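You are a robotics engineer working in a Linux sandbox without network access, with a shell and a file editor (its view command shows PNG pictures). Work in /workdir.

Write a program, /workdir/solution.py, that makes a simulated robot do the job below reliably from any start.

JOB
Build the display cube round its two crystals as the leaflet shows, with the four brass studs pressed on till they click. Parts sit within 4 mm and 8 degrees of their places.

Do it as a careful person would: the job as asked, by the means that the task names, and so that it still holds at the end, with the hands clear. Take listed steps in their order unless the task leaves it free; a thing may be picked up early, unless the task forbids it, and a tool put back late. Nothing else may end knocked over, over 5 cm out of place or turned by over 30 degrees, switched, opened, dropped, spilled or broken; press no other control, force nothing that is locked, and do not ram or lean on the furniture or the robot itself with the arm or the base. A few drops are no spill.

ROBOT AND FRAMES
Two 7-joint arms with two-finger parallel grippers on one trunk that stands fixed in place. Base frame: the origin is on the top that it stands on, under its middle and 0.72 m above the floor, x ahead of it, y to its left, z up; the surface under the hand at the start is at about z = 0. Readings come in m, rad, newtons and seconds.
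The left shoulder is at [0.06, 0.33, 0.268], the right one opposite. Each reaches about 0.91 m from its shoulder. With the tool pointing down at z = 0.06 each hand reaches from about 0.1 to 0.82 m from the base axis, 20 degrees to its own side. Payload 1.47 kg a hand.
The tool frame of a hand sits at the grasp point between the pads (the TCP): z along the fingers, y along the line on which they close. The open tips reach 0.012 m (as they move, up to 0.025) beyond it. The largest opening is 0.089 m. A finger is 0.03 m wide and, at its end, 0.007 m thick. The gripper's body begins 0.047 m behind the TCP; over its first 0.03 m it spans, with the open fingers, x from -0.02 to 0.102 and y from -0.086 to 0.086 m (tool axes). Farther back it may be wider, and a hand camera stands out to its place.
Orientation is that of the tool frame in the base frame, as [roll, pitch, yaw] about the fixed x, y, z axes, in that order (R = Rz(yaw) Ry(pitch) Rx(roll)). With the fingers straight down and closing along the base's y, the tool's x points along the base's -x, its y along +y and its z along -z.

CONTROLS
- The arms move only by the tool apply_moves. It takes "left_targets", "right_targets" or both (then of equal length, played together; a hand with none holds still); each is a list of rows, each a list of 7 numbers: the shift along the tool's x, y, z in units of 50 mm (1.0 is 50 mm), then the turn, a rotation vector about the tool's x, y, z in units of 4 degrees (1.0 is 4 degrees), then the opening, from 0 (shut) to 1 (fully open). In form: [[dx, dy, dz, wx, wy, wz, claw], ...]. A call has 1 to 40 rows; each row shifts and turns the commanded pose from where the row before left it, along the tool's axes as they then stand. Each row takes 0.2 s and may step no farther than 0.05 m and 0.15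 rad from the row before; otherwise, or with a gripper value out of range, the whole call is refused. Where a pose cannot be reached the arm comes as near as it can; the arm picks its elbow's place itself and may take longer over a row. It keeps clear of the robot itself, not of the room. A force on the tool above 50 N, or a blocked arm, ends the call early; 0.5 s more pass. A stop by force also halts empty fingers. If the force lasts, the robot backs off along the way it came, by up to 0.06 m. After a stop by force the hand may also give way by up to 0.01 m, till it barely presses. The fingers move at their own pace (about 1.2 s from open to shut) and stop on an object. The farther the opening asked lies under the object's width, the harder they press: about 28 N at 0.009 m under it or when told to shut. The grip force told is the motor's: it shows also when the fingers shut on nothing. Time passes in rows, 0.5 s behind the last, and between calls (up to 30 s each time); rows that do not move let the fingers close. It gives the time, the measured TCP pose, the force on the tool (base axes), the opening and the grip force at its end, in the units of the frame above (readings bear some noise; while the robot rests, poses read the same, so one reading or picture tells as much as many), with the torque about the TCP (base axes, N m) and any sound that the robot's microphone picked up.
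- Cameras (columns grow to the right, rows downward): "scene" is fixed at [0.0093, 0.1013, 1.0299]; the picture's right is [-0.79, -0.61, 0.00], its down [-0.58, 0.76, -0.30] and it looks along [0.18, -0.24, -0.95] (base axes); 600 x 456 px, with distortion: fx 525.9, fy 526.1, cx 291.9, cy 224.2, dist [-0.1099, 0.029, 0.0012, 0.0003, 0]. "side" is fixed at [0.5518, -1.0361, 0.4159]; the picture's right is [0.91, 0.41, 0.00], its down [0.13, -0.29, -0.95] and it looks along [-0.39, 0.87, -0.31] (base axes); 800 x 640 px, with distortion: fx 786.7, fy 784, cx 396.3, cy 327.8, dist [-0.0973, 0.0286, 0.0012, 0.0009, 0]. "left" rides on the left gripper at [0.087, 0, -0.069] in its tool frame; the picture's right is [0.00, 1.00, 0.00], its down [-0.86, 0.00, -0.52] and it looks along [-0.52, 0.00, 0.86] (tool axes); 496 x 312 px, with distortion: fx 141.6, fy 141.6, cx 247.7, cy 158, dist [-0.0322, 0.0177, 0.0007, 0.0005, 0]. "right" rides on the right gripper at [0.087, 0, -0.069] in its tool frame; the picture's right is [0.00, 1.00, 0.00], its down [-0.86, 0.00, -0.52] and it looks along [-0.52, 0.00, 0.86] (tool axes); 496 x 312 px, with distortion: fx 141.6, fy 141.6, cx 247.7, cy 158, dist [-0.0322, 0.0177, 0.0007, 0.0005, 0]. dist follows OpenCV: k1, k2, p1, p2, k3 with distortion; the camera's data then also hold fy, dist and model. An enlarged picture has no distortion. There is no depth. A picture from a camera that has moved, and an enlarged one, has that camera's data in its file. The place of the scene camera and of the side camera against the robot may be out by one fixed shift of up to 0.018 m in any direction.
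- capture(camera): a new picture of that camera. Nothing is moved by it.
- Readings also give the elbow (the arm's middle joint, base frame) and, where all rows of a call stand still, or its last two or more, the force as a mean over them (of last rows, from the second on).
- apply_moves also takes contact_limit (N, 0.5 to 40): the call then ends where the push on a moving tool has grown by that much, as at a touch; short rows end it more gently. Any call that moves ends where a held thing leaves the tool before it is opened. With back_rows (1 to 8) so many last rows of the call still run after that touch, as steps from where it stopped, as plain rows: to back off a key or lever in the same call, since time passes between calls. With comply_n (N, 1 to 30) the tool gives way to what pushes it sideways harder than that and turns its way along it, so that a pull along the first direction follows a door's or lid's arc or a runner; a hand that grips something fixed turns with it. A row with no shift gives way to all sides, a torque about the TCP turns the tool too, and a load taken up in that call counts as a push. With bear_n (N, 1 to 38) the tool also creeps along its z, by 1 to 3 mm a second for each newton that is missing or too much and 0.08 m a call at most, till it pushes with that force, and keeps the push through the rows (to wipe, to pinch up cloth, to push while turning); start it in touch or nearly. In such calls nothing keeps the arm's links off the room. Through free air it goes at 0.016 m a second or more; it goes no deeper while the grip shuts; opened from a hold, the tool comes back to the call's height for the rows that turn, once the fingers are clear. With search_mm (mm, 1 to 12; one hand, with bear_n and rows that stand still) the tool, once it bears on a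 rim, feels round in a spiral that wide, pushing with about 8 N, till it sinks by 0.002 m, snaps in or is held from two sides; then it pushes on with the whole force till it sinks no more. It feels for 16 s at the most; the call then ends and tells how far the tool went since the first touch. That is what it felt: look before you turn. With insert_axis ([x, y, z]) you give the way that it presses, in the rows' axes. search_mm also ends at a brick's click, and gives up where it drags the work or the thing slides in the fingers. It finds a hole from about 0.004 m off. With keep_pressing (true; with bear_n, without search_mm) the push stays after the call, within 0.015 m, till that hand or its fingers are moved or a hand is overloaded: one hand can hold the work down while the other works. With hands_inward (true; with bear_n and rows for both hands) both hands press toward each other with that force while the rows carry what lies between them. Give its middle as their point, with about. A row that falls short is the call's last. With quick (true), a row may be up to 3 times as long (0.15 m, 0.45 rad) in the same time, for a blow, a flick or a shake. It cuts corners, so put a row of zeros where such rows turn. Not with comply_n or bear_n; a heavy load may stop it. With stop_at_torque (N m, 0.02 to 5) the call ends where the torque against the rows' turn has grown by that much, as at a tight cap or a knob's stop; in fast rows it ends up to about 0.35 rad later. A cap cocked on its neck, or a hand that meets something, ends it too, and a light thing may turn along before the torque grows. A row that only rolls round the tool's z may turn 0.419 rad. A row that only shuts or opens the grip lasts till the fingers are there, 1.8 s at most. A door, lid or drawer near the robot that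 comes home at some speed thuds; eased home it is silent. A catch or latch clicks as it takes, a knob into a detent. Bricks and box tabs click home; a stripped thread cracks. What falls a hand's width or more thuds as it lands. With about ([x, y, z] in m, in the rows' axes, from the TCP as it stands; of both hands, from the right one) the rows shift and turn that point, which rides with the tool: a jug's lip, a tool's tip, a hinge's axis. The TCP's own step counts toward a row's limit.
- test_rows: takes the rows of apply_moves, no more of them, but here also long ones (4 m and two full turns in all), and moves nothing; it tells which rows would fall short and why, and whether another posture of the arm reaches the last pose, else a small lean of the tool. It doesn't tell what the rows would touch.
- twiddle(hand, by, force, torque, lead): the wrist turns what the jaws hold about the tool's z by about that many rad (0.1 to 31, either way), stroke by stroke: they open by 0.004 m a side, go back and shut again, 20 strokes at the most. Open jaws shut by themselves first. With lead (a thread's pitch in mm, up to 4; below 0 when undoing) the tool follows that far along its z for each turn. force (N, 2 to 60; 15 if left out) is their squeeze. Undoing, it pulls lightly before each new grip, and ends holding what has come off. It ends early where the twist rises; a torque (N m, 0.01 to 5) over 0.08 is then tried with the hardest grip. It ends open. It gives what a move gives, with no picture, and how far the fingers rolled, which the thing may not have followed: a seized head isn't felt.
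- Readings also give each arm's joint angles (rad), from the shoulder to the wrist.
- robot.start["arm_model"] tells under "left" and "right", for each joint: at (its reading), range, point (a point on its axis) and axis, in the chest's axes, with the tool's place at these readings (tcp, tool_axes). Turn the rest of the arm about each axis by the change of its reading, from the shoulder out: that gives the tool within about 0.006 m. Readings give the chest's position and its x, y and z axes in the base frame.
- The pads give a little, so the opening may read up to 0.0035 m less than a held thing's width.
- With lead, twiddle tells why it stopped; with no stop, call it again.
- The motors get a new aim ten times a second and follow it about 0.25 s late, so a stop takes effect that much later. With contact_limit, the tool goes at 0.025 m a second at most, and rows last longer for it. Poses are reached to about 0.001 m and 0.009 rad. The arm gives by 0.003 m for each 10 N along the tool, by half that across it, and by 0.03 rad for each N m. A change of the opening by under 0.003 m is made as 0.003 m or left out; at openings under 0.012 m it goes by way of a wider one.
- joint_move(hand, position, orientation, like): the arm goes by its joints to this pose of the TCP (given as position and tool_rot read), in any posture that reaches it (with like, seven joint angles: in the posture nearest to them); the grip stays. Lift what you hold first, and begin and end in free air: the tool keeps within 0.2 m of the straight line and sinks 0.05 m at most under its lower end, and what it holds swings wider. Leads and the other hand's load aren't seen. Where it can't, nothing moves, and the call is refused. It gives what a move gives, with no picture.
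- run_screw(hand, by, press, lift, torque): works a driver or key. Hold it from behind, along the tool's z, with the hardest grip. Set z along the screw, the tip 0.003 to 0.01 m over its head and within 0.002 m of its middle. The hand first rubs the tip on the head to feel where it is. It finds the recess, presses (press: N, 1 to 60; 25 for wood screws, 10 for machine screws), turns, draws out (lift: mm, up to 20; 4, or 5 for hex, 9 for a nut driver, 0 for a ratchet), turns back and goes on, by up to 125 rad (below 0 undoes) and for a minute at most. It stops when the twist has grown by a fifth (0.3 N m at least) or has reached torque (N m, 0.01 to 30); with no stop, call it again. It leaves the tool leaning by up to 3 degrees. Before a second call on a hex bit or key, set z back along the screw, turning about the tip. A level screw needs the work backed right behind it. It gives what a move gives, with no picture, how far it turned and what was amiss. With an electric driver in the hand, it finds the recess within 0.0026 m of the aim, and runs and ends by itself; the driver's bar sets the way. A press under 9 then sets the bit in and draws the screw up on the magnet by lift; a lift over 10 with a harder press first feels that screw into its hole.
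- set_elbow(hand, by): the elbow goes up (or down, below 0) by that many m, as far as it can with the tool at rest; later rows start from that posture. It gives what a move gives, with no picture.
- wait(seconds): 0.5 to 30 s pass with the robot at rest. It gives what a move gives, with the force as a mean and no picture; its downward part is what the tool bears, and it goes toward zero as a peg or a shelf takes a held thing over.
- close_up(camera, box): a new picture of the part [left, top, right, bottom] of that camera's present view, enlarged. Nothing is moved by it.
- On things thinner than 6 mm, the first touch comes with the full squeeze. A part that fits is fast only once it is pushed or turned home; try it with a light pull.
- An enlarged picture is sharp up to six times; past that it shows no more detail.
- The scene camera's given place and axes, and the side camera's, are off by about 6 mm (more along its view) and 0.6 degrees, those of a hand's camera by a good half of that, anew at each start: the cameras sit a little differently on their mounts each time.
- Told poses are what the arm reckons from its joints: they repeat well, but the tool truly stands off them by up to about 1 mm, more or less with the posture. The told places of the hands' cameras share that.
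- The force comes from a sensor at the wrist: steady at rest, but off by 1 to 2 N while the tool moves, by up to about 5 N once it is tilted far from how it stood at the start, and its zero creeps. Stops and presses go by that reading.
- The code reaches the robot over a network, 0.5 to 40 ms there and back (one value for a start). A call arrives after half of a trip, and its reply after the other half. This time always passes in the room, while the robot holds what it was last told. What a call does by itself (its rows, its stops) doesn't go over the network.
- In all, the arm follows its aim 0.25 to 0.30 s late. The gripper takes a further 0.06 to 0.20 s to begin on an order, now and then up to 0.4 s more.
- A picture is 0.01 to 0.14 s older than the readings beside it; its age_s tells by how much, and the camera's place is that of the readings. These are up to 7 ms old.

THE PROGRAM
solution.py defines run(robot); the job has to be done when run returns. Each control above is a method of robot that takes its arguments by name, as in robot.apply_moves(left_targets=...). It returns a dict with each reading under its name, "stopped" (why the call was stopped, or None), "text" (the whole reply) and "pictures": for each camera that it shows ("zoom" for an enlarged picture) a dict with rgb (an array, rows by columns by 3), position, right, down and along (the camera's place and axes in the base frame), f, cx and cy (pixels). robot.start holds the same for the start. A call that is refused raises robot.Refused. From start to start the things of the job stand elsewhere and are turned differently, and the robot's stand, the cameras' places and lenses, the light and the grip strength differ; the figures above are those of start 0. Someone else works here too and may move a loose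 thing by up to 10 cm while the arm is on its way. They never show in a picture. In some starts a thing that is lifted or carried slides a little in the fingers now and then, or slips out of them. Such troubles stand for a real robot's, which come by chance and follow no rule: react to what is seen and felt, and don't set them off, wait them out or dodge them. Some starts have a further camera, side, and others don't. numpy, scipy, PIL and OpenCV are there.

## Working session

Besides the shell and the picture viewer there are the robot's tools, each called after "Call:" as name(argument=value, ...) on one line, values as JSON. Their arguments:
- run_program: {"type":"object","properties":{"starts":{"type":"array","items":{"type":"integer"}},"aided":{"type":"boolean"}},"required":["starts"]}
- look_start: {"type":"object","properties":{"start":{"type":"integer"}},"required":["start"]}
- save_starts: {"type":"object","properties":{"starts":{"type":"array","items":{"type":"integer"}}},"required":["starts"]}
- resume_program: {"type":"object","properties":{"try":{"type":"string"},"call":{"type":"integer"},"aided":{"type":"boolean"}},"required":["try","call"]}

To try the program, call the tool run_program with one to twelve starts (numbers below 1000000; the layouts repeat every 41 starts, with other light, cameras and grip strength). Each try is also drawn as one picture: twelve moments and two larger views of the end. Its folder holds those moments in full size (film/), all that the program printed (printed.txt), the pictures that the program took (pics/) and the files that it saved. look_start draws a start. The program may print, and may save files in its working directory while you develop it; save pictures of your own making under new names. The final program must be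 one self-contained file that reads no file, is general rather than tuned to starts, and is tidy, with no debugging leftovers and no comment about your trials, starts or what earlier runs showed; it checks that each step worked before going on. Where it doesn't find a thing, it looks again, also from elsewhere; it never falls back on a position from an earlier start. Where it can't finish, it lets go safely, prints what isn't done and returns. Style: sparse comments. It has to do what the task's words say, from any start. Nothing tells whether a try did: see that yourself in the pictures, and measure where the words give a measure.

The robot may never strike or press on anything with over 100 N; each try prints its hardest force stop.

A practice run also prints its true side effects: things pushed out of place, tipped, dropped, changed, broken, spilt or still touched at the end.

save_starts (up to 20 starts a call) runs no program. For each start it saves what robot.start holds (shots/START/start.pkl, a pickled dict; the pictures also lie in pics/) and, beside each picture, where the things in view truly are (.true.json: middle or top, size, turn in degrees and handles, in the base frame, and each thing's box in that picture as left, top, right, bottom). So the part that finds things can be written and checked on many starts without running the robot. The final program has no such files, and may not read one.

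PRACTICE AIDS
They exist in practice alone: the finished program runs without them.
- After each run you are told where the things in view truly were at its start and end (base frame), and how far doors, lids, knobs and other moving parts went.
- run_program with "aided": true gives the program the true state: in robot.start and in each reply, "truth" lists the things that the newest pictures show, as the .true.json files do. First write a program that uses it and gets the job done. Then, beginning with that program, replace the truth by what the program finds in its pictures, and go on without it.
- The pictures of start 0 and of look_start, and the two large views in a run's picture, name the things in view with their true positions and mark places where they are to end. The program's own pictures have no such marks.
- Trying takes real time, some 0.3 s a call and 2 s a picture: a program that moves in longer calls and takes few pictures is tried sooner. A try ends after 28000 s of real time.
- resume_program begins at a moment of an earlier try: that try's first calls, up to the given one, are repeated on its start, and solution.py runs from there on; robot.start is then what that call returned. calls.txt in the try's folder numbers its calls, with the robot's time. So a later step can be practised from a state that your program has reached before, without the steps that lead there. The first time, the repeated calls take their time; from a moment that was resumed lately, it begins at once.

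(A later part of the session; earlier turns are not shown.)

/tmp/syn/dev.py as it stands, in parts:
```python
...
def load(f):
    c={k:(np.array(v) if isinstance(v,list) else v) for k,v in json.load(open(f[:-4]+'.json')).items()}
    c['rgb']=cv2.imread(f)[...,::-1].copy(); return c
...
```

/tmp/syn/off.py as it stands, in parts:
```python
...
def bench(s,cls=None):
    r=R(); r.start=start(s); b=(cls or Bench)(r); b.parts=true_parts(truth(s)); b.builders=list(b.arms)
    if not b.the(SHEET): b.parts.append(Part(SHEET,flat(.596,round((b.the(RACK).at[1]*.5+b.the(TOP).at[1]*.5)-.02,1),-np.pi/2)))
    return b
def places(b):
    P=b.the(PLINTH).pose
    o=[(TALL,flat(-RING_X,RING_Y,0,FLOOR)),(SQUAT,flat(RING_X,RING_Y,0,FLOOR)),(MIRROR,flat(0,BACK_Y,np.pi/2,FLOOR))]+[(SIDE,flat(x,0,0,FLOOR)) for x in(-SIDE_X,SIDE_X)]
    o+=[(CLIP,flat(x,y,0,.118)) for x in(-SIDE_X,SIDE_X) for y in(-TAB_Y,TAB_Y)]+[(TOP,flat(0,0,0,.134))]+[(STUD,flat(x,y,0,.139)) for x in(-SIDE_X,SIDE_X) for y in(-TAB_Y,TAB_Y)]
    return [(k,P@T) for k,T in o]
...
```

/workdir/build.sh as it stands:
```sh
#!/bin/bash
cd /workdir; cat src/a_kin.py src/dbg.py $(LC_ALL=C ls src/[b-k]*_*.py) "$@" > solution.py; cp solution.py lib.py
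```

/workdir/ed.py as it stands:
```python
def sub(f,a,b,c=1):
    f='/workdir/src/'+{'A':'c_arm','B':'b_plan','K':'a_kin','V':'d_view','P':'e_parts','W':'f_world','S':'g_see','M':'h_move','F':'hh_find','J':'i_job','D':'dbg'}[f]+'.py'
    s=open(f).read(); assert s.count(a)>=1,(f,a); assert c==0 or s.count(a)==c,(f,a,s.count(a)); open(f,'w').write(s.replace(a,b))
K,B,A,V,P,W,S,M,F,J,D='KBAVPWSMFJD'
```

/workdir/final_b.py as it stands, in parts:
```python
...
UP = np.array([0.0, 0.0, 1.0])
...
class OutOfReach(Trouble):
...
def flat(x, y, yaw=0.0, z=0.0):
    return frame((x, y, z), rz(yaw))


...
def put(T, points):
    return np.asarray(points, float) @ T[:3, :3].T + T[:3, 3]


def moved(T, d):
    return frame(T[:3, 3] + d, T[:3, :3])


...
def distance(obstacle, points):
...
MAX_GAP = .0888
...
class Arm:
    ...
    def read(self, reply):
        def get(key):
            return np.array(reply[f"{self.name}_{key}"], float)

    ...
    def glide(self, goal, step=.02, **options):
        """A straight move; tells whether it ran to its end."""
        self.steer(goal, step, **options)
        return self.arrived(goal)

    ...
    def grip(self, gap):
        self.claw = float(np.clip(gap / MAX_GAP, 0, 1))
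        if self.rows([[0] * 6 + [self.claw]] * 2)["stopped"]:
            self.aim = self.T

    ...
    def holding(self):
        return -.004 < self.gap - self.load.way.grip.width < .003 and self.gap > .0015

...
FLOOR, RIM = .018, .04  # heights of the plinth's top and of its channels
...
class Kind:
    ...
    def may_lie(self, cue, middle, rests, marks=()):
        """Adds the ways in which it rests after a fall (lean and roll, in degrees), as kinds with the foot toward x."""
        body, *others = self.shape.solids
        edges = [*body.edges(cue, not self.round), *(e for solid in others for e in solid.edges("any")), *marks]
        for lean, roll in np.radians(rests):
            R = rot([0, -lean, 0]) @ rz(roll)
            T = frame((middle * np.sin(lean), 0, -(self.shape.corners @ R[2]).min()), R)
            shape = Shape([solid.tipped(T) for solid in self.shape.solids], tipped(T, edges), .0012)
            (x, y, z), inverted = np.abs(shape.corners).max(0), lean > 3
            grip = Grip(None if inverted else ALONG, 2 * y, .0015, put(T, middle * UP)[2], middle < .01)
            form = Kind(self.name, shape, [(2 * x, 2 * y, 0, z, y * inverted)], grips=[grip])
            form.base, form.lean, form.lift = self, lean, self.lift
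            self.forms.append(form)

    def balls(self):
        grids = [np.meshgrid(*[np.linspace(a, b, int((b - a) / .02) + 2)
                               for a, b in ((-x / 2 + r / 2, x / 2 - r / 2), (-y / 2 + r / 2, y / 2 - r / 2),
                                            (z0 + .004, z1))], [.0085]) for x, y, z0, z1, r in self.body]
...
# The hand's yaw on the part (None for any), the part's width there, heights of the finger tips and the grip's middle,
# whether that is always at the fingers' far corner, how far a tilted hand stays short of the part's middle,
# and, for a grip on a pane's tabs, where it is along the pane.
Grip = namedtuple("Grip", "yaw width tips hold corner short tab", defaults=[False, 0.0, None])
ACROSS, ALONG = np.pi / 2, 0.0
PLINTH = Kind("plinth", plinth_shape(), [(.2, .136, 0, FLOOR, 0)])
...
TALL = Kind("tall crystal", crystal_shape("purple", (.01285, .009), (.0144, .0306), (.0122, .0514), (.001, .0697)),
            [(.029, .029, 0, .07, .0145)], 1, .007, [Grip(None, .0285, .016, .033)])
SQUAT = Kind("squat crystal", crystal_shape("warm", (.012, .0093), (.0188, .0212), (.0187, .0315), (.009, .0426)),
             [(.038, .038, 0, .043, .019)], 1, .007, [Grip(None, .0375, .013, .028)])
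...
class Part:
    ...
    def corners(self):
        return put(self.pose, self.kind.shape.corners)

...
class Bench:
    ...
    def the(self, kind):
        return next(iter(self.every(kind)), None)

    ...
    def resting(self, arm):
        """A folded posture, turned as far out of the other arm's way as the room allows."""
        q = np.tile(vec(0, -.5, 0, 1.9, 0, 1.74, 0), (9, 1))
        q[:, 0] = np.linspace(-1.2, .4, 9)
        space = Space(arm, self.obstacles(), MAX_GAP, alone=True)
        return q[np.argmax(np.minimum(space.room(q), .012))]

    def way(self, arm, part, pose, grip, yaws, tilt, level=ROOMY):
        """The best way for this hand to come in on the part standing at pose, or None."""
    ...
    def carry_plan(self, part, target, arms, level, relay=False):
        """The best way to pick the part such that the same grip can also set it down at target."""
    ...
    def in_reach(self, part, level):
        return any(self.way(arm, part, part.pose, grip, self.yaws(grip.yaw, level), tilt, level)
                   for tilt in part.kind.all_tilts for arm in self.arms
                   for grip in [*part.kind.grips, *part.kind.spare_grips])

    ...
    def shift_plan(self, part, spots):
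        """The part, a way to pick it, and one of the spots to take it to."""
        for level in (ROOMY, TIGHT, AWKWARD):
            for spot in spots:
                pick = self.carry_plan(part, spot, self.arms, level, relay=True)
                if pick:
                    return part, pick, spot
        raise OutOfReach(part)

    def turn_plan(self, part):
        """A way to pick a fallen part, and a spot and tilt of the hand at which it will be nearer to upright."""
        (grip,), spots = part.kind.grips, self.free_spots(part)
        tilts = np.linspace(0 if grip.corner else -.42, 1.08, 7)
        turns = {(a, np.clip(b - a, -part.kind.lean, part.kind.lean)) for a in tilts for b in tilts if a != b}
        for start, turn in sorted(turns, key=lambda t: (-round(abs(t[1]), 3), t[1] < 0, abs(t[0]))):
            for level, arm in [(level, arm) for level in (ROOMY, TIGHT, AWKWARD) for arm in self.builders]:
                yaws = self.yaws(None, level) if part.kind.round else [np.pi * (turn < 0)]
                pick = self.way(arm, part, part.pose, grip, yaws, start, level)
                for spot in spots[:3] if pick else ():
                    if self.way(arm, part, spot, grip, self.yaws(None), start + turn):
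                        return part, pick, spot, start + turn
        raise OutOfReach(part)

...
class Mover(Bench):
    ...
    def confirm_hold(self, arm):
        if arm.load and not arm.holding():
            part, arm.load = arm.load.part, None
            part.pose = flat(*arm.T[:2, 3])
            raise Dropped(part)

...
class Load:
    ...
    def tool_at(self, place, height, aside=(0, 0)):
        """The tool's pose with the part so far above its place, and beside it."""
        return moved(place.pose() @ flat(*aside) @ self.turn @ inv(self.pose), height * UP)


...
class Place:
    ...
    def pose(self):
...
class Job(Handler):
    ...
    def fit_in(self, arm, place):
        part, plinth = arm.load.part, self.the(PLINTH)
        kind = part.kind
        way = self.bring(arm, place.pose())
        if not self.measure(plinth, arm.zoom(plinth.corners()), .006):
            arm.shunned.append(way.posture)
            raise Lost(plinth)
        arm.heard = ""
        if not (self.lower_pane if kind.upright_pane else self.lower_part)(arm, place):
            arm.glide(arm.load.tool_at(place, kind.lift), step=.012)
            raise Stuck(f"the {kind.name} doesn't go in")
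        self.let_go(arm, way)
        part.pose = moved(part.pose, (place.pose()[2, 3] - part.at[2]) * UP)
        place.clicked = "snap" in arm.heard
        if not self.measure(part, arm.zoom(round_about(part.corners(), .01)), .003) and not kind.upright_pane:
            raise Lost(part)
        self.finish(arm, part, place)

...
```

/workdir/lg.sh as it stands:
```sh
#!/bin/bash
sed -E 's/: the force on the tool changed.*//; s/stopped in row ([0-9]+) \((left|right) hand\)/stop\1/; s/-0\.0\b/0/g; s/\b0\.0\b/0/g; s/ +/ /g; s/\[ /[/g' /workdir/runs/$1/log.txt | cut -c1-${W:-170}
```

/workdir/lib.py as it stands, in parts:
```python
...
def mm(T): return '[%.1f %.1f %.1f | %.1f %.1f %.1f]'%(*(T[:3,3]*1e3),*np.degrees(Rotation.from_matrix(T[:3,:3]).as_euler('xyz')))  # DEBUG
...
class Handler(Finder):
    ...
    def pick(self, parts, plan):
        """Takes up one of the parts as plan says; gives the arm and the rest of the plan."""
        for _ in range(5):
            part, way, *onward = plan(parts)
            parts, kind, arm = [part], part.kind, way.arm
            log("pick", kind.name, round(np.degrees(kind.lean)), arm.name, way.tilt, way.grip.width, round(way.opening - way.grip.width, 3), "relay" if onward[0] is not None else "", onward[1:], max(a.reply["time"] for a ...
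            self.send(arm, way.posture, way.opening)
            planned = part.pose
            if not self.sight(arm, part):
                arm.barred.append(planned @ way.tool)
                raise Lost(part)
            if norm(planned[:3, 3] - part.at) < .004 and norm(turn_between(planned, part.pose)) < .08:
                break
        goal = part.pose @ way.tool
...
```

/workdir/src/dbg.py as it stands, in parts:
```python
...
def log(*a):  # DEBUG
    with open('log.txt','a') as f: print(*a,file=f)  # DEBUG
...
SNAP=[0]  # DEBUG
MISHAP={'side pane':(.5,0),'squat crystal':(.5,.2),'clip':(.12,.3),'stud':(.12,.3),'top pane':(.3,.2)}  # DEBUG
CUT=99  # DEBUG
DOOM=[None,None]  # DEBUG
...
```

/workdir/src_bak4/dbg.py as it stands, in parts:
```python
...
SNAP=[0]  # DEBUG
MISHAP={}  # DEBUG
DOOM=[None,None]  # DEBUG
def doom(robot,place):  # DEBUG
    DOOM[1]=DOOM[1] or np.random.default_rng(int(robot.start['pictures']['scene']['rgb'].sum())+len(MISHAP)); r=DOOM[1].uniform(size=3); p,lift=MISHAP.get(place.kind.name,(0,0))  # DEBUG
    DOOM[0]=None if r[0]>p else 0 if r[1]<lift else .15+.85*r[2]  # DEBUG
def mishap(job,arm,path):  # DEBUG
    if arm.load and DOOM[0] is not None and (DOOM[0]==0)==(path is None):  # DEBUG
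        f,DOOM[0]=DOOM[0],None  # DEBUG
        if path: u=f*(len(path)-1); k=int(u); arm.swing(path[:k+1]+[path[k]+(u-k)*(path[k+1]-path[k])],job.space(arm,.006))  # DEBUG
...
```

```bash
cd /workdir && cat > /tmp/e.py <<'EOF'
from ed import *
sub(P,'''            form.base, form.lean, form.lift = self, lean, self.lift
''','''            form.base, form.lean, form.lift = self, lean, self.lift
            if middle > .01:  # a crystal may be fetched out from beside a ring or a channel by a grip above that
                form.spare_grips = [Grip(yaw, width, tips, tips + .003, corner, give=.014)
                                    for tips, corner in ((.009, False), (.009, True), (.0235, False))
                                    for yaw, width in ((grip.yaw, 2 * y), (ACROSS, 2 * x))]
''')
sub(P,'''# whether that is always at the fingers' far corner, how far a tilted hand stays short of the part's middle,
# and, for a grip on a pane's tabs, where it is along the pane.
Grip = namedtuple("Grip", "yaw width tips hold corner short tab", defaults=[False, 0.0, None])''','''# whether that is always at the fingers' far corner, how far a tilted hand stays short of the part's middle,
# where it is along a pane that is taken by its tabs, and how much less than the width the opening may read.
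Grip = namedtuple("Grip", "yaw width tips hold corner short tab give", defaults=[False, 0.0, None, .004])''')
sub(A,'''        return -.004 < self.gap - self.load.way.grip.width < .003 and self.gap > .0015''','''        grip = self.load.way.grip
        return -grip.give < self.gap - grip.width < .003 and self.gap > .0015''')
sub(W,'''                        return part, pick, spot, start + turn
        raise OutOfReach(part)''','''                        return part, pick, spot, start + turn
        return *self.shift_plan(part, spots), None''')
sub(W,'''            for spot in spots:
                pick = self.carry_plan(part, spot, self.arms, level, relay=True)''','''            for spot in spots if self.in_reach(part, level) else ():
                pick = self.carry_plan(part, spot, self.arms, level, relay=True)''')
sub(W,'''        """A way to pick a fallen part, and a spot and tilt of the hand at which it will be nearer to upright."""''','''        """A way to pick a fallen part, a spot for it, and the hand's tilt there that turns it toward upright, if any."""''')
sub(J,'''        arm.heard = ""
        if not (self.lower_pane''','''        mishap2(self, arm, place)  # DEBUG
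        arm.heard = ""
        if not (self.lower_pane''')
sub(D,'''MISHAP={'side pane':(.5,0),'squat crystal':(.5,.2),'clip':(.12,.3),'stud':(.12,.3),'top pane':(.3,.2)}  # DEBUG
CUT=99  # DEBUG''','''MISHAP={}  # DEBUG
LATE={'tall crystal':1,'squat crystal':1}  # DEBUG
CUT=2  # DEBUG
def mishap2(job,arm,place):  # DEBUG
    if LATE.get(place.kind.name,0)>0:  # DEBUG
        LATE[place.kind.name]-=1; r=DOOM[1].uniform(-1,1,3); s=np.sign(place.offset[0,3])  # DEBUG
        arm.glide(arm.load.tool_at(place,.05+.015*r[2],(.006*s+.01*r[0],.008+.016*r[1])),contact_limit=6)  # DEBUG
        log('INJECT late',r.round(2)); arm.grip(arm.gap+.008); arm.glide(moved(arm.aim,.04*UP)); arm.grip(0); job.confirm_hold(arm)  # DEBUG''')
sub(J,'''log("pick", kind.name, round(np.degrees(kind.lean)), arm.name, way.tilt, way.grip.width,''','''log("pick", kind.name, round(np.degrees(kind.lean)), arm.name, way.tilt, round(way.grip.width, 4), way.grip.tips, way.grip.corner,''')
EOF
python3 /tmp/e.py && ./build.sh && cat off.py | head -60 && grep -n "def align_in_each" -A32 src/g_see.py
```

```text
import time,sys
from dev import *
import lib
from lib import *
class R: pass
NAMES={'cube plinth':PLINTH,'tall crystal':TALL,'squat crystal':SQUAT,'mirror pane':MIRROR,'side pane':SIDE,'chrome clip':CLIP,'top pane':TOP,'brass stud':STUD,'display cube leaflet':SHEET,'pane holder':RACK}
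def true_parts(th):
    P=[]
    for t in th:
        k=NAMES.get(t['name'])
        if k is None or any(p.kind is k and norm(p.at[:2]-t['centre'][:2])<.005 for p in P): continue
        P.append(Part(k,flat(*t['centre'][:2],np.radians(t['yaw'])+(np.pi/2 if k is MIRROR else 0),t['foot_top_z'][0])))
    g=lambda k:[p for p in P if p.kind is k]
    if not g(RACK):
        m=g(MIRROR)[0]; d=m.pose[:3,0]*np.sign(m.pose[:3,0]@(m.at-g(SIDE)[0].at)); c=m.at-.1*d
        P.append(Part(RACK,flat(c[0],c[1],np.arctan2(d[1],d[0])-np.pi/2)))
    return P
def bench(s,cls=None):
    r=R(); r.start=start(s); b=(cls or Bench)(r); b.parts=true_parts(truth(s)); b.builders=list(b.arms)
    if not b.the(SHEET): b.parts.append(Part(SHEET,flat(.596,round((b.the(RACK).at[1]*.5+b.the(TOP).at[1]*.5)-.02,1),-np.pi/2)))
    return b
def places(b):
    P=b.the(PLINTH).pose
    o=[(TALL,flat(-RING_X,RING_Y,0,FLOOR)),(SQUAT,flat(RING_X,RING_Y,0,FLOOR)),(MIRROR,flat(0,BACK_Y,np.pi/2,FLOOR))]+[(SIDE,flat(x,0,0,FLOOR)) for x in(-SIDE_X,SIDE_X)]
    o+=[(CLIP,flat(x,y,0,.118)) for x in(-SIDE_X,SIDE_X) for y in(-TAB_Y,TAB_Y)]+[(TOP,flat(0,0,0,.134))]+[(STUD,flat(x,y,0,.139)) for x in(-SIDE_X,SIDE_X) for y in(-TAB_Y,TAB_Y)]
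    return [(k,P@T) for k,T in o]
if __name__=='__main__':
  for s in map(int,sys.argv[1:]):
    b=bench(s,Job); t0=time.time(); out=[]
    for a in b.arms: a.q=b.resting(a)
    ns=[len(b.stations(a)) for a in b.arms]; b.builders=[a for a,n in zip(b.arms,ns) if n>=4]; out.append(str(ns))
    for k,T in places(b):
        ps=sorted([p for p in b.every(k) if not p.placed],key=lambda p:norm(p.at-T[:3,3])); p=ps[0]
        try: p,w,spot=b.plan(ps,T); tag=('' if spot is None else '*')+('W' if w.opening>.08 else '')+('!' if w.opening-w.grip.width<.01 else '')+('p' if w.grip in k.spare_grips else '')
        except Trouble: w=None
        out.append(f"{k.name[0]}{tag}{w.arm.name[0].upper()}{w.tilt or ''}" if w else f"{k.name[:2]}:FAIL{p.at[:2].round(3)}")
        p.pose,p.placed=T,True
    print(s,' '.join(out),'%.0fs'%(time.time()-t0),flush=True)
def kept(run,s,n,b):
    arms={a.name:a for a in b.arms}; out=[]
    for d,hand,table in pickle.load(open(f'/workdir/runs/{run:03d}_start{s}/look{n}.pkl','rb')):
        v=View.__new__(View); v.__dict__.update(d); v.cache={}; v.arm=arms.get(hand); op=v.open
        l=Look(v,vec([0,0,9,0]),table); v.open=op; out.append(l)
    return out
142:def align_in_each(kind, views, pose, turns, screens):
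143-    """As align, for close views that may be a little at odds with each other."""
144-    pose = align(kind, views, pose, .015, min(.001 + .03 * kind.radius, .002), turns, screens).pose
145-    found = []
146-    for ends, turns in [(0, (-12, 0, 12)), (np.pi, (-12, 0, 12))] if kind.lean and not kind.round else [(0, [0])]:
147-        each = [align(kind, [view], pose @ flat(0, 0, ends), .003, .001, turns, screens) for view in views]
148-        found.append(Sighting(np.mean([s.merit for s in each]), kind, between(each[0].pose, each[-1].pose, .5)))
149-    return max(found, key=lambda s: s.merit)
150-
151-
152-def seek_plinth(view, pose):
153-    """The plinth's pose as told by a camera whose mount may be well off, in depth too; and the fit's quality."""
154-    best = pose, 0.0
155-    for rise in (0, .005, -.005, .01, -.01, .015, -.015):
156-        _, start = sweep(PLINTH.shape, [view], moved(pose, rise * UP), .024, .003, np.radians([-4, 0, 4]))
157-        found = fit(PLINTH.shape, [view], start, (.01, .01, .006, .01, .01, .05), (.006, .004, .003, .002, .001))
158-        best = max(best, found, key=lambda f: f[1])
159-        if best[1] > .85:
160-            break
161-    return best
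162-
163-
164-def seek_lying(views, near, reach, rng):
165-    """A random search, in all six freedoms, for a side pane: a patch that is greener than what lies round it."""
166-    middle, steps = PANE_HEIGHT / 2, np.linspace(-1, 1, 7)
167-    rim = vec(*[(0, y * .045, t * .04, 0, y, 0) for y in (-1, 1) for t in steps],
168-              *[(0, t * (.02 if z > 0 else .036), z * middle, 0, 0, z) for z in (-1, 1) for t in steps])
169-    tabs = np.outer([-1, 1] * 2, [0, TAB_Y, 0]) + [0, 0, middle + .0045]
170-    corners = LYING.shape.corners - middle * UP
171-    count = 20000
172-    R = (rot(rng.normal(0, [.4, .4, 0], (count, 3))) @ rot(np.outer(rng.uniform(0, 2 * np.pi, count), UP))
173-         @ rot(np.outer(rng.random(count) < .8, [0, np.pi / 2, 0])))
174-    p = near + rng.uniform(-reach, reach, (count, 3))
```

```bash
cd /workdir && nproc && cat > syn6.py <<'EOF'
from off import *
from multiprocessing import Pool
def go(n):
    rng=np.random.default_rng(n); s=int(rng.integers(40)); b=bench(s,Job)
    for a in b.arms: a.q=b.resting(a)
    pl=places(b); kind=(TALL,SQUAT)[n%2]; P=b.the(PLINTH)
    if kind is SQUAT: t=b.the(TALL); t.pose,t.placed=pl[0][1],True
    p=b.the(kind); form=kind.forms[1+rng.integers(len(kind.forms)-1)]
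    blocks=[x for q in b.parts if q is not p for x in q.blocks()]
    pts=np.vstack([form.shape.corners,(form.shape.corners[:,None]+form.shape.corners[None,::5]).reshape(-1,3)/2]); pts=pts[pts[:,2]>.004]
    while True:
        l=flat(rng.uniform(-.07,.07),rng.uniform(-.06,.05),rng.uniform(0,6.3),FLOOR); T=P.pose@l
        d=min(distance(x,put(T,pts)).min() for x in blocks)
        if 0<d<.002: break
    p.kind,p.pose=form,T; t0=time.time()
    try:
        _,w,spot,tilt=b.turn_plan(p); o='%s tilt %.2f w %.3f tips %.4f c%d %s'%(w.arm.name,w.tilt,w.grip.width,w.grip.tips,w.grip.corner,'SHIFT' if tilt is None else 'turn')
    except OutOfReach: o='NONE'
    return n,s,kind.name,round(np.degrees(form.lean)),mm(l),o,round(time.time()-t0)
if __name__=='__main__':
  with Pool(2) as P:
    for r in P.imap(go,range(int(sys.argv[1]),int(sys.argv[2]))): print(*r,flush=True)
EOF
OMP_NUM_THREADS=1 timeout 560 python3 syn6.py 0 40
```

```text
2
0 34 tall crystal 96 [-15.6 -45.1 18.0 | 0.0 0.0 -99.6] left tilt -0.42 w 0.029 tips 0.0015 c0 turn 1
1 18 squat crystal 131 [19.5 28.6 18.0 | 0.0 0.0 -12.2] left tilt -0.20 w 0.038 tips 0.0235 c0 SHIFT 4
2 33 tall crystal 86 [8.7 -43.5 18.0 | 0.0 0.0 156.2] left tilt -0.20 w 0.029 tips 0.0090 c0 SHIFT 3
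3 32 squat crystal 73 [33.8 19.4 18.0 | 0.0 0.0 78.9] left tilt -0.20 w 0.038 tips 0.0235 c0 SHIFT 3
4 29 tall crystal 96 [-37.3 -51.3 18.0 | 0.0 0.0 -75.7] left tilt -0.42 w 0.029 tips 0.0015 c0 turn 1
5 26 squat crystal 180 [53.2 -52.9 18.0 | 0.0 0.0 -114.8] right tilt -0.42 w 0.038 tips 0.0015 c0 turn 1
6 17 tall crystal 96 [-16.1 -33.8 18.0 | 0.0 0.0 14.6] left tilt 0.00 w 0.029 tips 0.0090 c0 SHIFT 3
7 37 squat crystal 131 [-11.4 29.7 18.0 | 0.0 0.0 5.2] left tilt 0.20 w 0.056 tips 0.0090 c1 SHIFT 3
8 28 tall crystal 86 [-43.7 -58.6 18.0 | 0.0 0.0 -174.1] right tilt 0.08 w 0.029 tips 0.0015 c0 turn 2
9 16 squat crystal 180 [-27.0 25.9 18.0 | 0.0 0.0 -167.6] left tilt -0.42 w 0.038 tips 0.0015 c0 turn 1
10 31 tall crystal 96 [35.5 31.0 18.0 | 0.0 0.0 -23.1] right tilt 0.00 w 0.029 tips 0.0235 c0 SHIFT 3
11 5 squat crystal 73 [12.8 -34.1 18.0 | 0.0 0.0 -70.4] right tilt 0.83 w 0.038 tips 0.0015 c0 turn 2
12 24 tall crystal 86 [14.0 18.3 18.0 | 0.0 0.0 -166.5] right tilt -0.35 w 0.029 tips 0.0235 c0 SHIFT 5
13 35 squat crystal 180 [49.7 29.2 18.0 | 0.0 0.0 94.4] right tilt 0.00 w 0.038 tips 0.0235 c0 SHIFT 4
14 6 tall crystal 96 [-11.7 -31.9 18.0 | 0.0 0.0 -130.5] left tilt 0.00 w 0.029 tips 0.0090 c0 SHIFT 3
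15 37 squat crystal 131 [-3.5 12.7 18.0 | 0.0 0.0 74.1] right tilt 0.00 w 0.038 tips 0.0090 c1 SHIFT 3
16 21 tall crystal 96 [7.2 -44.5 18.0 | 0.0 0.0 145.9] right tilt 0.83 w 0.029 tips 0.0015 c0 turn 2
17 29 squat crystal 180 [52.4 -42.8 18.0 | 0.0 0.0 -77.6] left tilt -0.42 w 0.038 tips 0.0015 c0 turn 1
18 35 tall crystal 86 [19.3 -46.1 18.0 | 0.0 0.0 -134.0] right tilt -0.42 w 0.029 tips 0.0015 c0 turn 1
19 23 squat crystal 90 [-55.6 -52.8 18.0 | 0.0 0.0 16.4] right tilt 0.00 w 0.052 tips 0.0090 c1 SHIFT 4
20 35 tall crystal 86 [43.9 -59.5 18.0 | 0.0 0.0 119.1] right tilt -0.35 w 0.073 tips 0.0090 c0 SHIFT 3
21 12 squat crystal 180 [9.1 -31.0 18.0 | 0.0 0.0 131.0] right tilt 0.83 w 0.038 tips 0.0015 c0 turn 1
22 30 tall crystal 86 [-12.2 33.3 18.0 | 0.0 0.0 -170.7] left tilt 0.00 w 0.029 tips 0.0235 c0 SHIFT 3
23 1 squat crystal 131 [5.6 15.2 18.0 | 0.0 0.0 -134.5] right tilt 0.00 w 0.038 tips 0.0235 c0 SHIFT 3
24 15 tall crystal 86 [-39.9 -44.0 18.0 | 0.0 0.0 -63.7] left tilt 0.58 w 0.029 tips 0.0015 c0 turn 1
25 20 squat crystal 73 [-52.7 -50.9 18.0 | 0.0 0.0 -21.6] left tilt 0.00 w 0.057 tips 0.0235 c0 SHIFT 3
26 34 tall crystal 86 [2.8 -37.7 18.0 | 0.0 0.0 92.9] left tilt -0.42 w 0.029 tips 0.0015 c0 turn 1
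27 0 squat crystal 131 [49.7 -35.4 18.0 | 0.0 0.0 32.3] right tilt 0.00 w 0.038 tips 0.0090 c1 SHIFT 3
28 26 tall crystal 96 [53.7 -54.5 18.0 | 0.0 0.0 82.3] right tilt -0.50 w 0.029 tips 0.0235 c0 SHIFT 5
29 37 squat crystal 73 [27.5 -38.0 18.0 | 0.0 0.0 -19.3] left tilt 0.00 w 0.038 tips 0.0090 c0 SHIFT 3
30 4 tall crystal 86 [-10.8 -35.6 18.0 | 0.0 0.0 -173.0] right tilt 0.65 w 0.029 tips 0.0090 c0 SHIFT 6
31 21 squat crystal 180 [12.1 -33.6 18.0 | 0.0 0.0 30.8] left tilt 0.83 w 0.038 tips 0.0015 c0 turn 1
32 35 tall crystal 86 [28.2 -46.6 18.0 | 0.0 0.0 -120.1] right tilt -0.42 w 0.029 tips 0.0015 c0 turn 1
33 35 squat crystal 90 [-13.6 -38.3 18.0 | 0.0 0.0 -90.0] right tilt 0.00 w 0.038 tips 0.0090 c1 SHIFT 3
34 2 tall crystal 86 [-2.4 -26.7 18.0 | 0.0 0.0 -85.1] right tilt 0.83 w 0.029 tips 0.0015 c0 turn 1
35 4 squat crystal 90 [43.8 -42.1 18.0 | 0.0 0.0 -6.6] right tilt -0.35 w 0.038 tips 0.0090 c0 SHIFT 4
36 15 tall crystal 86 [-26.0 -44.8 18.0 | 0.0 0.0 47.9] right tilt 0.58 w 0.029 tips 0.0015 c0 turn 2
37 6 squat crystal 131 [40.3 21.7 18.0 | 0.0 0.0 11.8] left tilt 0.00 w 0.038 tips 0.0235 c0 SHIFT 3
38 9 tall crystal 86 [60.6 -55.7 18.0 | 0.0 0.0 -58.6] left tilt 0.00 w 0.073 tips 0.0090 c0 SHIFT 3
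39 39 squat crystal 131 [11.1 27.0 18.0 | 0.0 0.0 54.5] right tilt 0.00 w 0.038 tips 0.0235 c0 SHIFT 3
```

Call:
run_program(starts=[2,5,14,20,28,9], aided=true)

```text
start 2: the program ran to its end; ended at 566 s after 354 calls; force stops 0; side effects: none; picture: runs/049_start2/film.png
truly, at the start (base frame, m): cube plinth middle [0.314, -0.094, 0.02], turned -88.0 degrees; tall crystal middle [0.444, 0.029, 0.035], turned 174.0 degrees; squat crystal middle [0.428, -0.202, 0.022], turned 88.0 degrees; mirror pane middle [0.419, 0.167, 0.066], turned -94.0 degrees; side pane middle [0.272, 0.219, 0.065], turned -94.0 degrees; side pane middle [0.266, 0.139, 0.065], turned -94.0 degrees; chrome clip middle [0.289, -0.228, 0.015], turned -150.0 degrees; chrome clip middle [0.286, -0.313, 0.015], turned -169.0 degrees; chrome clip middle [0.173, -0.099, 0.015], turned -174.0 degrees; chrome clip middle [0.268, -0.431, 0.015], turned -39.0 degrees; top pane middle [0.419, -0.372, 0.014], turned 88.0 degrees; brass stud middle [0.102, -0.06, 0.008], turned -44.0 degrees; brass stud middle [0.022, -0.217, 0.008], turned 159.0 degrees; brass stud middle [0.066, -0.12, 0.008], turned -167.0 degrees; brass stud middle [0.223, -0.249, 0.008], turned -24.0 degrees; display cube leaflet middle [0.596, -0.1, 0.133], turned -90.0 degrees
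truly, at the end (base frame, m): cube plinth middle [0.316, -0.091, 0.02], turned -88.0 degrees; tall crystal middle [0.35, -0.054, 0.032], turned 3.0 degrees; squat crystal middle [0.428, -0.202, 0.022], turned 88.0 degrees; mirror pane middle [0.419, 0.167, 0.066], turned -94.0 degrees; side pane middle [0.272, 0.219, 0.065], turned -94.0 degrees; side pane middle [0.266, 0.139, 0.065], turned -94.0 degrees; chrome clip middle [0.289, -0.228, 0.015], turned -150.0 degrees; chrome clip middle [0.286, -0.313, 0.015], turned -169.0 degrees; chrome clip middle [0.173, -0.099, 0.015], turned -174.0 degrees; chrome clip middle [0.268, -0.431, 0.015], turned -39.0 degrees; top pane middle [0.419, -0.372, 0.014], turned 88.0 degrees; brass stud middle [0.102, -0.06, 0.008], turned -44.0 degrees; brass stud middle [0.022, -0.217, 0.008], turned 159.0 degrees; brass stud middle [0.066, -0.12, 0.008], turned -167.0 degrees; brass stud middle [0.223, -0.249, 0.008], turned -24.0 degrees
stopped: the tall crystal doesn't get to its place
not done: tall crystal, squat crystal

start 5: the program ran to its end; ended at 672 s after 455 calls; force stops 0; side effects: none; picture: runs/049_start5/film.png
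truly, at the start (base frame, m): cube plinth middle [0.312, 0.212, 0.02], turned -90.0 degrees; tall crystal middle [0.089, 0.151, 0.035], turned -127.0 degrees; squat crystal middle [0.437, 0.278, 0.022], turned -115.0 degrees; mirror pane middle [0.381, 0.443, 0.066], turned -103.0 degrees; side pane middle [0.244, 0.516, 0.065], turned -103.0 degrees; side pane middle [0.226, 0.438, 0.065], turned -103.0 degrees; chrome clip middle [0.304, 0.067, 0.015], turned -100.0 degrees; chrome clip middle [0.424, 0.222, 0.015], turned -7.0 degrees; chrome clip middle [0.256, 0.072, 0.015], turned -38.0 degrees; chrome clip middle [0.089, -0.178, 0.015], turned -126.0 degrees; top pane middle [0.364, -0.081, 0.014], turned 107.0 degrees; brass stud middle [0.138, -0.109, 0.008], turned 41.0 degrees; brass stud middle [0.176, 0.125, 0.008], turned 27.0 degrees; brass stud middle [0.205, 0.035, 0.008], turned 30.0 degrees; brass stud middle [0.371, 0.085, 0.008], turned 97.0 degrees; display cube leaflet middle [0.584, 0.176, 0.133], turned -91.0 degrees
truly, at the end (base frame, m): cube plinth middle [0.312, 0.212, 0.02], turned -90.0 degrees; tall crystal middle [0.303, 0.243, 0.053], turned -167.0 degrees; squat crystal middle [0.303, 0.181, 0.04], turned 15.0 degrees; mirror pane middle [0.381, 0.443, 0.066], turned -103.0 degrees; side pane middle [0.244, 0.516, 0.065], turned -103.0 degrees; side pane middle [0.226, 0.438, 0.065], turned -103.0 degrees; chrome clip middle [0.304, 0.067, 0.015], turned -100.0 degrees; chrome clip middle [0.424, 0.222, 0.015], turned -7.0 degrees; chrome clip middle [0.256, 0.072, 0.015], turned -38.0 degrees; chrome clip middle [0.089, -0.178, 0.015], turned -126.0 degrees; top pane middle [0.364, -0.081, 0.014], turned 107.0 degrees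; brass stud middle [0.138, -0.109, 0.008], turned 41.0 degrees; brass stud middle [0.176, 0.125, 0.008], turned 27.0 degrees; brass stud middle [0.205, 0.035, 0.008], turned 30.0 degrees; brass stud middle [0.371, 0.085, 0.008], turned 97.0 degrees; short branch middle [0.232, -0.652, 0.037], turned -90.0 degrees
the cube is built

start 14: the program ran to its end; ended at 755 s after 473 calls; force stops 0; side effects: none; picture: runs/049_start14/film.png
truly, at the start (base frame, m): cube plinth middle [0.286, 0.078, 0.02], turned -89.0 degrees; tall crystal middle [0.369, -0.192, 0.035], turned 77.0 degrees; squat crystal middle [0.424, 0.147, 0.022], turned 124.0 degrees; mirror pane middle [0.391, 0.331, 0.066], turned -100.0 degrees; side pane middle [0.25, 0.396, 0.065], turned -100.0 degrees; side pane middle [0.237, 0.317, 0.065], turned -100.0 degrees; chrome clip middle [0.218, -0.291, 0.015], turned -65.0 degrees; chrome clip middle [0.195, -0.132, 0.015], turned 158.0 degrees; chrome clip middle [-0.005, -0.106, 0.015], turned 111.0 degrees; chrome clip middle [0.26, -0.212, 0.015], turned 66.0 degrees; top pane middle [0.423, -0.347, 0.014], turned -176.0 degrees; brass stud middle [0.19, -0.063, 0.008], turned -116.0 degrees; brass stud middle [0.187, 0.04, 0.008], turned 129.0 degrees; brass stud middle [0.394, -0.007, 0.008], turned -56.0 degrees; brass stud middle [0.14, -0.106, 0.008], turned 127.0 degrees; display cube leaflet middle [0.59, 0.015, 0.133], turned -90.0 degrees
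truly, at the end (base frame, m): cube plinth middle [0.286, 0.078, 0.02], turned -89.0 degrees; tall crystal middle [0.277, 0.109, 0.053], turned 161.0 degrees; squat crystal middle [0.278, 0.047, 0.04], turned 47.0 degrees; mirror pane middle [0.391, 0.331, 0.066], turned -100.0 degrees; side pane middle [0.25, 0.396, 0.065], turned -100.0 degrees; side pane middle [0.237, 0.317, 0.065], turned -100.0 degrees; chrome clip middle [0.218, -0.291, 0.015], turned -65.0 degrees; chrome clip middle [0.195, -0.132, 0.015], turned 158.0 degrees; chrome clip middle [-0.005, -0.106, 0.015], turned 111.0 degrees; chrome clip middle [0.26, -0.212, 0.015], turned 66.0 degrees; top pane middle [0.423, -0.347, 0.014], turned -176.0 degrees; brass stud middle [0.19, -0.063, 0.008], turned -116.0 degrees; brass stud middle [0.187, 0.04, 0.008], turned 129.0 degrees; brass stud middle [0.394, -0.007, 0.008], turned -56.0 degrees; brass stud middle [0.14, -0.106, 0.008], turned 127.0 degrees; short branch middle [0.232, -0.718, 0.037], turned 90.0 degrees
the cube is built

start 20: the program ran to its end; ended at 278 s after 226 calls; force stops 0; side effects: none; picture: runs/049_start20/film.png
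truly, at the start (base frame, m): cube plinth middle [0.334, -0.09, 0.02], turned -93.0 degrees; tall crystal middle [0.223, -0.116, 0.035], turned 14.0 degrees; squat crystal middle [0.448, -0.16, 0.022], turned -132.0 degrees; mirror pane middle [0.317, 0.163, 0.066], turned -90.0 degrees; side pane middle [0.166, 0.203, 0.065], turned -90.0 degrees; side pane middle [0.167, 0.123, 0.065], turned -90.0 degrees; chrome clip middle [0.178, -0.261, 0.015], turned -37.0 degrees; chrome clip middle [0.219, -0.433, 0.015], turned -74.0 degrees; chrome clip middle [0.201, -0.325, 0.015], turned -46.0 degrees; chrome clip middle [0.504, -0.42, 0.015], turned -60.0 degrees; top pane middle [0.346, -0.316, 0.014], turned 17.0 degrees; brass stud middle [0.162, -0.41, 0.008], turned 16.0 degrees; brass stud middle [0.186, -0.37, 0.008], turned -78.0 degrees; brass stud middle [0.182, -0.084, 0.008], turned -90.0 degrees; brass stud middle [0.361, -0.505, 0.008], turned -67.0 degrees; short branch middle [0.232, -0.868, 0.037], turned 90.0 degrees
truly, at the end (base frame, m): cube plinth middle [0.334, -0.09, 0.02], turned -93.0 degrees; tall crystal middle [0.37, -0.075, 0.044], turned 80.0 degrees; squat crystal middle [0.448, -0.16, 0.022], turned -132.0 degrees; mirror pane middle [0.317, 0.163, 0.066], turned -90.0 degrees; side pane middle [0.166, 0.203, 0.065], turned -90.0 degrees; side pane middle [0.167, 0.123, 0.065], turned -90.0 degrees; chrome clip middle [0.178, -0.261, 0.015], turned -37.0 degrees; chrome clip middle [0.219, -0.433, 0.015], turned -74.0 degrees; chrome clip middle [0.201, -0.325, 0.015], turned -46.0 degrees; chrome clip middle [0.504, -0.42, 0.015], turned -60.0 degrees; top pane middle [0.346, -0.316, 0.014], turned 17.0 degrees; brass stud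 middle [0.162, -0.41, 0.008], turned 16.0 degrees; brass stud middle [0.186, -0.37, 0.008], turned -78.0 degrees; brass stud middle [0.182, -0.084, 0.008], turned -90.0 degrees; brass stud middle [0.361, -0.505, 0.008], turned -67.0 degrees; display cube leaflet middle [0.596, -0.1, 0.133], turned -90.0 degrees
stopped: the tall crystal doesn't get to its place
1.0011261261261262 is not a number from 0 to 1
not done: tall crystal, squat crystal

start 28: the program ran to its end; ended at 329 s after 350 calls; force stops 0; side effects: none; picture: runs/049_start28/film.png
truly, at the start (base frame, m): cube plinth middle [0.184, 0.062, 0.02], turned -67.0 degrees; tall crystal middle [0.452, 0.155, 0.035], turned 146.0 degrees; squat crystal middle [0.328, 0.143, 0.022], turned 63.0 degrees; mirror pane middle [0.414, 0.351, 0.066], turned -110.0 degrees; side pane middle [0.287, 0.44, 0.065], turned -110.0 degrees; side pane middle [0.259, 0.365, 0.065], turned -110.0 degrees; chrome clip middle [0.367, 0.07, 0.015], turned 11.0 degrees; chrome clip middle [0.186, -0.099, 0.015], turned 73.0 degrees; chrome clip middle [0.265, -0.206, 0.015], turned -103.0 degrees; chrome clip middle [0.171, -0.203, 0.015], turned 5.0 degrees; top pane middle [0.394, -0.235, 0.014], turned -78.0 degrees; brass stud middle [0.366, -0.042, 0.008], turned -32.0 degrees; brass stud middle [0.116, -0.182, 0.008], turned -87.0 degrees; brass stud middle [0.422, 0.102, 0.008], turned -44.0 degrees; brass stud middle [0.255, -0.145, 0.008], turned -139.0 degrees; display cube leaflet middle [0.596, 0.1, 0.133], turned -90.0 degrees
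truly, at the end (base frame, m): cube plinth middle [0.184, 0.062, 0.02], turned -67.0 degrees; tall crystal middle [0.193, 0.125, 0.043], turned 171.0 degrees; squat crystal middle [0.328, 0.143, 0.022], turned 63.0 degrees; mirror pane middle [0.414, 0.351, 0.066], turned -110.0 degrees; side pane middle [0.287, 0.44, 0.065], turned -110.0 degrees; side pane middle [0.259, 0.365, 0.065], turned -110.0 degrees; chrome clip middle [0.367, 0.07, 0.015], turned 11.0 degrees; chrome clip middle [0.186, -0.099, 0.015], turned 73.0 degrees; chrome clip middle [0.265, -0.206, 0.015], turned -103.0 degrees; chrome clip middle [0.171, -0.203, 0.015], turned 5.0 degrees; top pane middle [0.394, -0.235, 0.014], turned -78.0 degrees; brass stud middle [0.366, -0.042, 0.008], turned -32.0 degrees; brass stud middle [0.116, -0.182, 0.008], turned -87.0 degrees; brass stud middle [0.422, 0.102, 0.008], turned -44.0 degrees; brass stud middle [0.255, -0.145, 0.008], turned -139.0 degrees; short branch middle [0.232, -0.668, 0.037], turned 90.0 degrees
stopped: can't find the tall crystal
not done: tall crystal, squat crystal

start 9: the program ran to its end; ended at 867 s after 652 calls; force stops 0; side effects: none; picture: runs/049_start9/film.png
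truly, at the start (base frame, m): cube plinth middle [0.238, 0.017, 0.02], turned -95.0 degrees; tall crystal middle [0.308, -0.18, 0.035], turned -137.0 degrees; squat crystal middle [0.44, -0.045, 0.022], turned -58.0 degrees; mirror pane middle [0.364, 0.263, 0.066], turned -102.0 degrees; side pane middle [0.225, 0.332, 0.065], turned -102.0 degrees; side pane middle [0.209, 0.254, 0.065], turned -102.0 degrees; chrome clip middle [0.355, -0.063, 0.015], turned 43.0 degrees; chrome clip middle [0.432, -0.218, 0.015], turned -113.0 degrees; chrome clip middle [0.189, -0.116, 0.015], turned 51.0 degrees; chrome clip middle [0.345, -0.106, 0.015], turned 134.0 degrees; top pane middle [0.312, -0.339, 0.014], turned -68.0 degrees; brass stud middle [0.428, -0.113, 0.008], turned -49.0 degrees; brass stud middle [0.199, -0.376, 0.008], turned -76.0 degrees; brass stud middle [0.353, 0.025, 0.008], turned -156.0 degrees; brass stud middle [0.452, 0.014, 0.008], turned 49.0 degrees; display cube leaflet middle [0.587, -0.013, 0.133], turned -89.0 degrees
truly, at the end (base frame, m): cube plinth middle [0.238, 0.017, 0.02], turned -95.0 degrees; tall crystal middle [0.232, 0.048, 0.053], turned 130.0 degrees; squat crystal middle [0.227, -0.012, 0.04], turned -98.0 degrees; mirror pane middle [0.364, 0.263, 0.066], turned -102.0 degrees; side pane middle [0.225, 0.332, 0.065], turned -102.0 degrees; side pane middle [0.209, 0.254, 0.065], turned -102.0 degrees; chrome clip middle [0.355, -0.063, 0.015], turned 43.0 degrees; chrome clip middle [0.432, -0.218, 0.015], turned -113.0 degrees; chrome clip middle [0.189, -0.116, 0.015], turned 51.0 degrees; chrome clip middle [0.345, -0.106, 0.015], turned 134.0 degrees; top pane middle [0.312, -0.339, 0.014], turned -68.0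 degrees; brass stud middle [0.428, -0.113, 0.008], turned -49.0 degrees; brass stud middle [0.199, -0.376, 0.008], turned -76.0 degrees; brass stud middle [0.353, 0.025, 0.008], turned -156.0 degrees; brass stud middle [0.452, 0.014, 0.008], turned 49.0 degrees; short branch middle [0.232, -0.768, 0.037], turned 90.0 degrees
the cube is built
```

```bash
cd /workdir && python3 -c "
from ed import *
sub(A,'self.claw = self.gap / MAX_GAP','self.claw = min(self.gap / MAX_GAP, 1.0)')"; for s in 2 20 28; do echo == $s; W=190 ./lg.sh 049_start$s | grep -E "INJECT|DROPPED|LOST|TROUBLE|TRUTH|examine|shove|stood|MISSED|felt|^pick|guess|  gap|lifted" | awk '{if ($0!=p) print; p=$0}' | head -60; done
```

```text
== 2
pick tall crystal 0 right 0 0.0285 0.016 False 0.016 [] 65.3
 lifted 0.0284 [-0.2 0.3 -0.6] None
INJECT late [0.86 -0.69 0.6 ]
 DROPPED tall crystal [303.4 -64.5 158.1 | -179.8 0.1 91.3] None
LOST the tall crystal is not where it was
 TRUTH tall crystal [((0.337, -0.066, 0.033), 87)]
 examine tall crystal [(0, 0.03), (86, 0.04), (96, 0.05)] [315.2 -58.6 18.0 | 0 0 -38.6] TRUE[21.6 7.8 0. ] t87
 guess 0.35 86 [339.4 -67.4 18.0 | 0 0 -124.5] TRUE[0.2 -2.8 0.5] t87
 examine tall crystal [(0, 0.07), (86, 0.59), (96, 0.44)] [337.9 -66.2 18.0 | 0 0 -126.7] TRUE[0.4 -0.8 0.5] t87
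pick tall crystal 86 right 0 0.0288 0.0235 False 0.016 relay [None] 122.6
LOST the tall crystal is not where it was
 TRUTH tall crystal [((0.34, -0.069, 0.032), 87)]
 examine tall crystal [(0, 0.06), (86, 0.5), (96, 0.38)] [340.8 -68.9 18.0 | 0 0 -127.1] TRUE[0.5 -0.6 -0.5] t87
pick tall crystal 86 right 0 0.0734 0.0235 False 0.016 relay [None] 153.1
LOST the tall crystal is not where it was
 TRUTH tall crystal [((0.344, -0.053, 0.032), 87)]
 examine tall crystal [(0, 0.04), (86, 0.39), (96, 0.25)] [344.5 -53.1 18.0 | 0 0 -120.1] TRUE[0.2 -0.5 -0.5] t87
pick tall crystal 86 right 0 0.0288 0.0235 False 0.016 relay [None] 186.1
LOST the tall crystal is not where it was
 TRUTH tall crystal [((0.348, -0.056, 0.033), 87)]
 examine tall crystal [(0, 0.02), (86, 0.38), (96, 0.2)] [349.2 -55.6 18.0 | 0 0 -103.0] TRUE[0.6 -1.1 0.5] t87
pick tall crystal 86 right 0 0.0288 0.0235 False 0.016 relay [None] 222.7
LOST the tall crystal is not where it was
 TRUTH tall crystal [((0.348, -0.056, 0.033), 87)]
 examine tall crystal [(0, 0.1), (86, 0.47), (96, 0.42)] [348.7 -55.6 18.0 | 0 0 -103.1] TRUE[0.6 -0.6 0.5] t87
pick tall crystal 86 right 0 0.0288 0.0235 False 0.016 relay [None] 240.5
LOST the tall crystal is not where it was
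 TRUTH tall crystal [((0.342, -0.054, 0.033), 87)]
 examine tall crystal [(0, 0.03), (86, 0.47), (96, 0.28)] [343.2 -53.5 18.0 | 0 0 -106.2] TRUE[0.8 -1. 0.5] t87
pick tall crystal 86 right 0 0.0734 0.0235 False 0.016 relay [None] 274.6
LOST the tall crystal is not where it was
 TRUTH tall crystal [((0.347, -0.054, 0.032), 87)]
 examine tall crystal [(0, 0.08), (86, 0.49), (96, 0.41)] [346.7 -54.0 18.0 | 0 0 -113.1] TRUE[-0.1 0.3 -0.5] t87
pick tall crystal 86 right 0 0.0734 0.0235 False 0.016 relay [None] 302.4
LOST the tall crystal is not where it was
 TRUTH tall crystal [((0.346, -0.053, 0.033), 87)]
 examine tall crystal [(0, 0.06), (86, 0.45), (96, 0.25)] [346.7 -52.2 18.0 | 0 0 -113.4] TRUE[1. -0.3 0.5] t87
pick tall crystal 86 right 0.2 0.0288 0.0235 False 0.016 relay [None] 334.7
LOST the tall crystal is not where it was
 TRUTH tall crystal [((0.351, -0.055, 0.033), 87)]
 examine tall crystal [(0, 0.04), (86, 0.46), (96, 0.34)] [351.3 -54.9 18.0 | 0 0 -96.4] TRUE[0.1 -0.3 0.5] t87
pick tall crystal 86 right 0 0.0734 0.0235 False 0.016 relay [None] 367.2
LOST the tall crystal is not where it was
 TRUTH tall crystal [((0.351, -0.052, 0.031), 96)]
 examine tall crystal [(0, 0.07), (86, 0.25), (96, 0.25)] [352.0 -52.4 18.0 | 0 0 -96.2] TRUE[-0.3 -1. -2. ] t96
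 guess 0.4 96 [351.8 -52.1 18.0 | 0 0 -97.6] TRUE[-0. -0.8 -2. ] t96
 examine tall crystal [(0, 0.15), (86, 0.27), (96, 0.37)] [351.2 -52.4 18.0 | 0 0 -97.1] TRUE[-0.4 -0.3 -2. ] t96
pick tall crystal 96 right 0.2 0.0288 0.0235 False 0.016 relay [None] 411.1
LOST the tall crystal is not where it was
 TRUTH tall crystal [((0.351, -0.054, 0.032), 87)]
 examine tall crystal [(0, 0.06), (86, 0.47), (96, 0.34)] [351.7 -54.6 18.0 | 0 0 -96.7] TRUE[-0.5 -0.8 -0.5] t87
pick tall crystal 86 right 0.2 0.0288 0.0235 False 0.016 relay [None] 441.1
LOST the tall crystal is not where it was
 TRUTH tall crystal [((0.347, -0.057, 0.033), 87)]
 examine tall crystal [(0, 0.13), (86, 0.58), (96, 0.47)] [348.0 -57.1 18.0 | 0 0 -95.0] TRUE[0. -1. 0.5] t87
pick tall crystal 86 right -0.2 0.0288 0.0235 False 0.016 relay [None] 472.1
LOST the tall crystal is not where it was
 TRUTH tall crystal [((0.351, -0.059, 0.032), 96)]
 examine tall crystal [(0, 0.06), (86, 0.27), (96, 0.35)] [352.0 -58.9 18.0 | 0 0 -90.5] TRUE[0.1 -1. -1. ] t96
pick tall crystal 96 right 0 0.0732 0.0235 False 0.016 relay [None] 505.9
== 20
LOST the plinth is not where it was
pick tall crystal 0 left 0 0.0285 0.016 False 0.016 [] 80.1
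 lifted 0.0275 [0. -0.3 -1.1] None
INJECT late [0.99 0.95 -0.69]
 DROPPED tall crystal [349.5 -64.4 138.4 | -179.9 0 87.5] None
LOST the tall crystal is not where it was
 TRUTH tall crystal [((0.37, -0.075, 0.044), 65)]
 examine tall crystal [(0, 0), (86, 0.03), (96, 0.03)] [346.2 -42.6 18.0 | 0 0 88.1] TRUE[-31.5 -24.9 11.5] t65
 guess 0.24 86 [368.0 -65.6 18.0 | 0 0 -178.8] TRUE[-1.8 9.5 11.5] t65
 examine tall crystal [(0, 0.13), (86, 0.16), (96, 0.15)] [368.7 -72.9 18.0 | 0 0 162.3] TRUE[-1.9 1.7 11.5] t65
 guess 0.29 86 [367.5 -75.6 18.0 | 0 0 156.8] TRUE[-2. -1.6 11.5] t65
TROUBLE the left arm finds no way
 examine tall crystal [(0, 0), (86, 0.01), (96, 0.03)] [346.6 -44.8 18.0 | 0 0 -141.5] TRUE[0.5 38.2 11. ] t65
TROUBLE 1.0011261261261262 is not a number from 0 to 1
== 28
pick tall crystal 0 right 0 0.0285 0.016 False 0.016 [] 68.8
 lifted 0.0279 [-0.1 0. -0.8] None
INJECT late [0.86 -0.7 0.79]
 DROPPED tall crystal [161.8 84.0 160.7 | -180.0 0.1 -67.2] None
LOST the tall crystal is not where it was
 TRUTH tall crystal [((0.193, 0.125, 0.043), 68)]
 examine tall crystal [(0, 0), (86, 0.01), (96, 0.06)] [167.8 108.7 18.0 | 0 0 114.2] TRUE[4.5 -29.7 10. ] t68
 guess 0.21 0 [191.5 127.1 18.0 | 0 0 0] TRUE[1.5 -2.1 -10. ] t68
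 examine tall crystal [(0, 0.18), (86, 0.16), (96, 0.11)] [191.9 122.0 18.0 | 0 0 -121.8] TRUE[-3.1 -0.6 10.5] t68
 guess 0.23 86 [190.5 123.4 18.0 | 0 0 -113.2] TRUE[-2.5 1.7 10.5] t68
 examine tall crystal [(0, 0.06), (86, 0.17), (96, 0.09)] [189.5 125.0 18.0 | 0 0 -117.9] TRUE[-1.6 3.1 10.5] t68
 guess 0.21 86 [189.3 123.7 18.0 | 0 0 -111.5] TRUE[-2.5 3. 10.5] t68
 examine tall crystal [(0, 0.05), (86, 0.14), (96, 0.12)] [190.0 125.2 18.0 | 0 0 -119.5] TRUE[-1.3 2.7 10.5] t68
```

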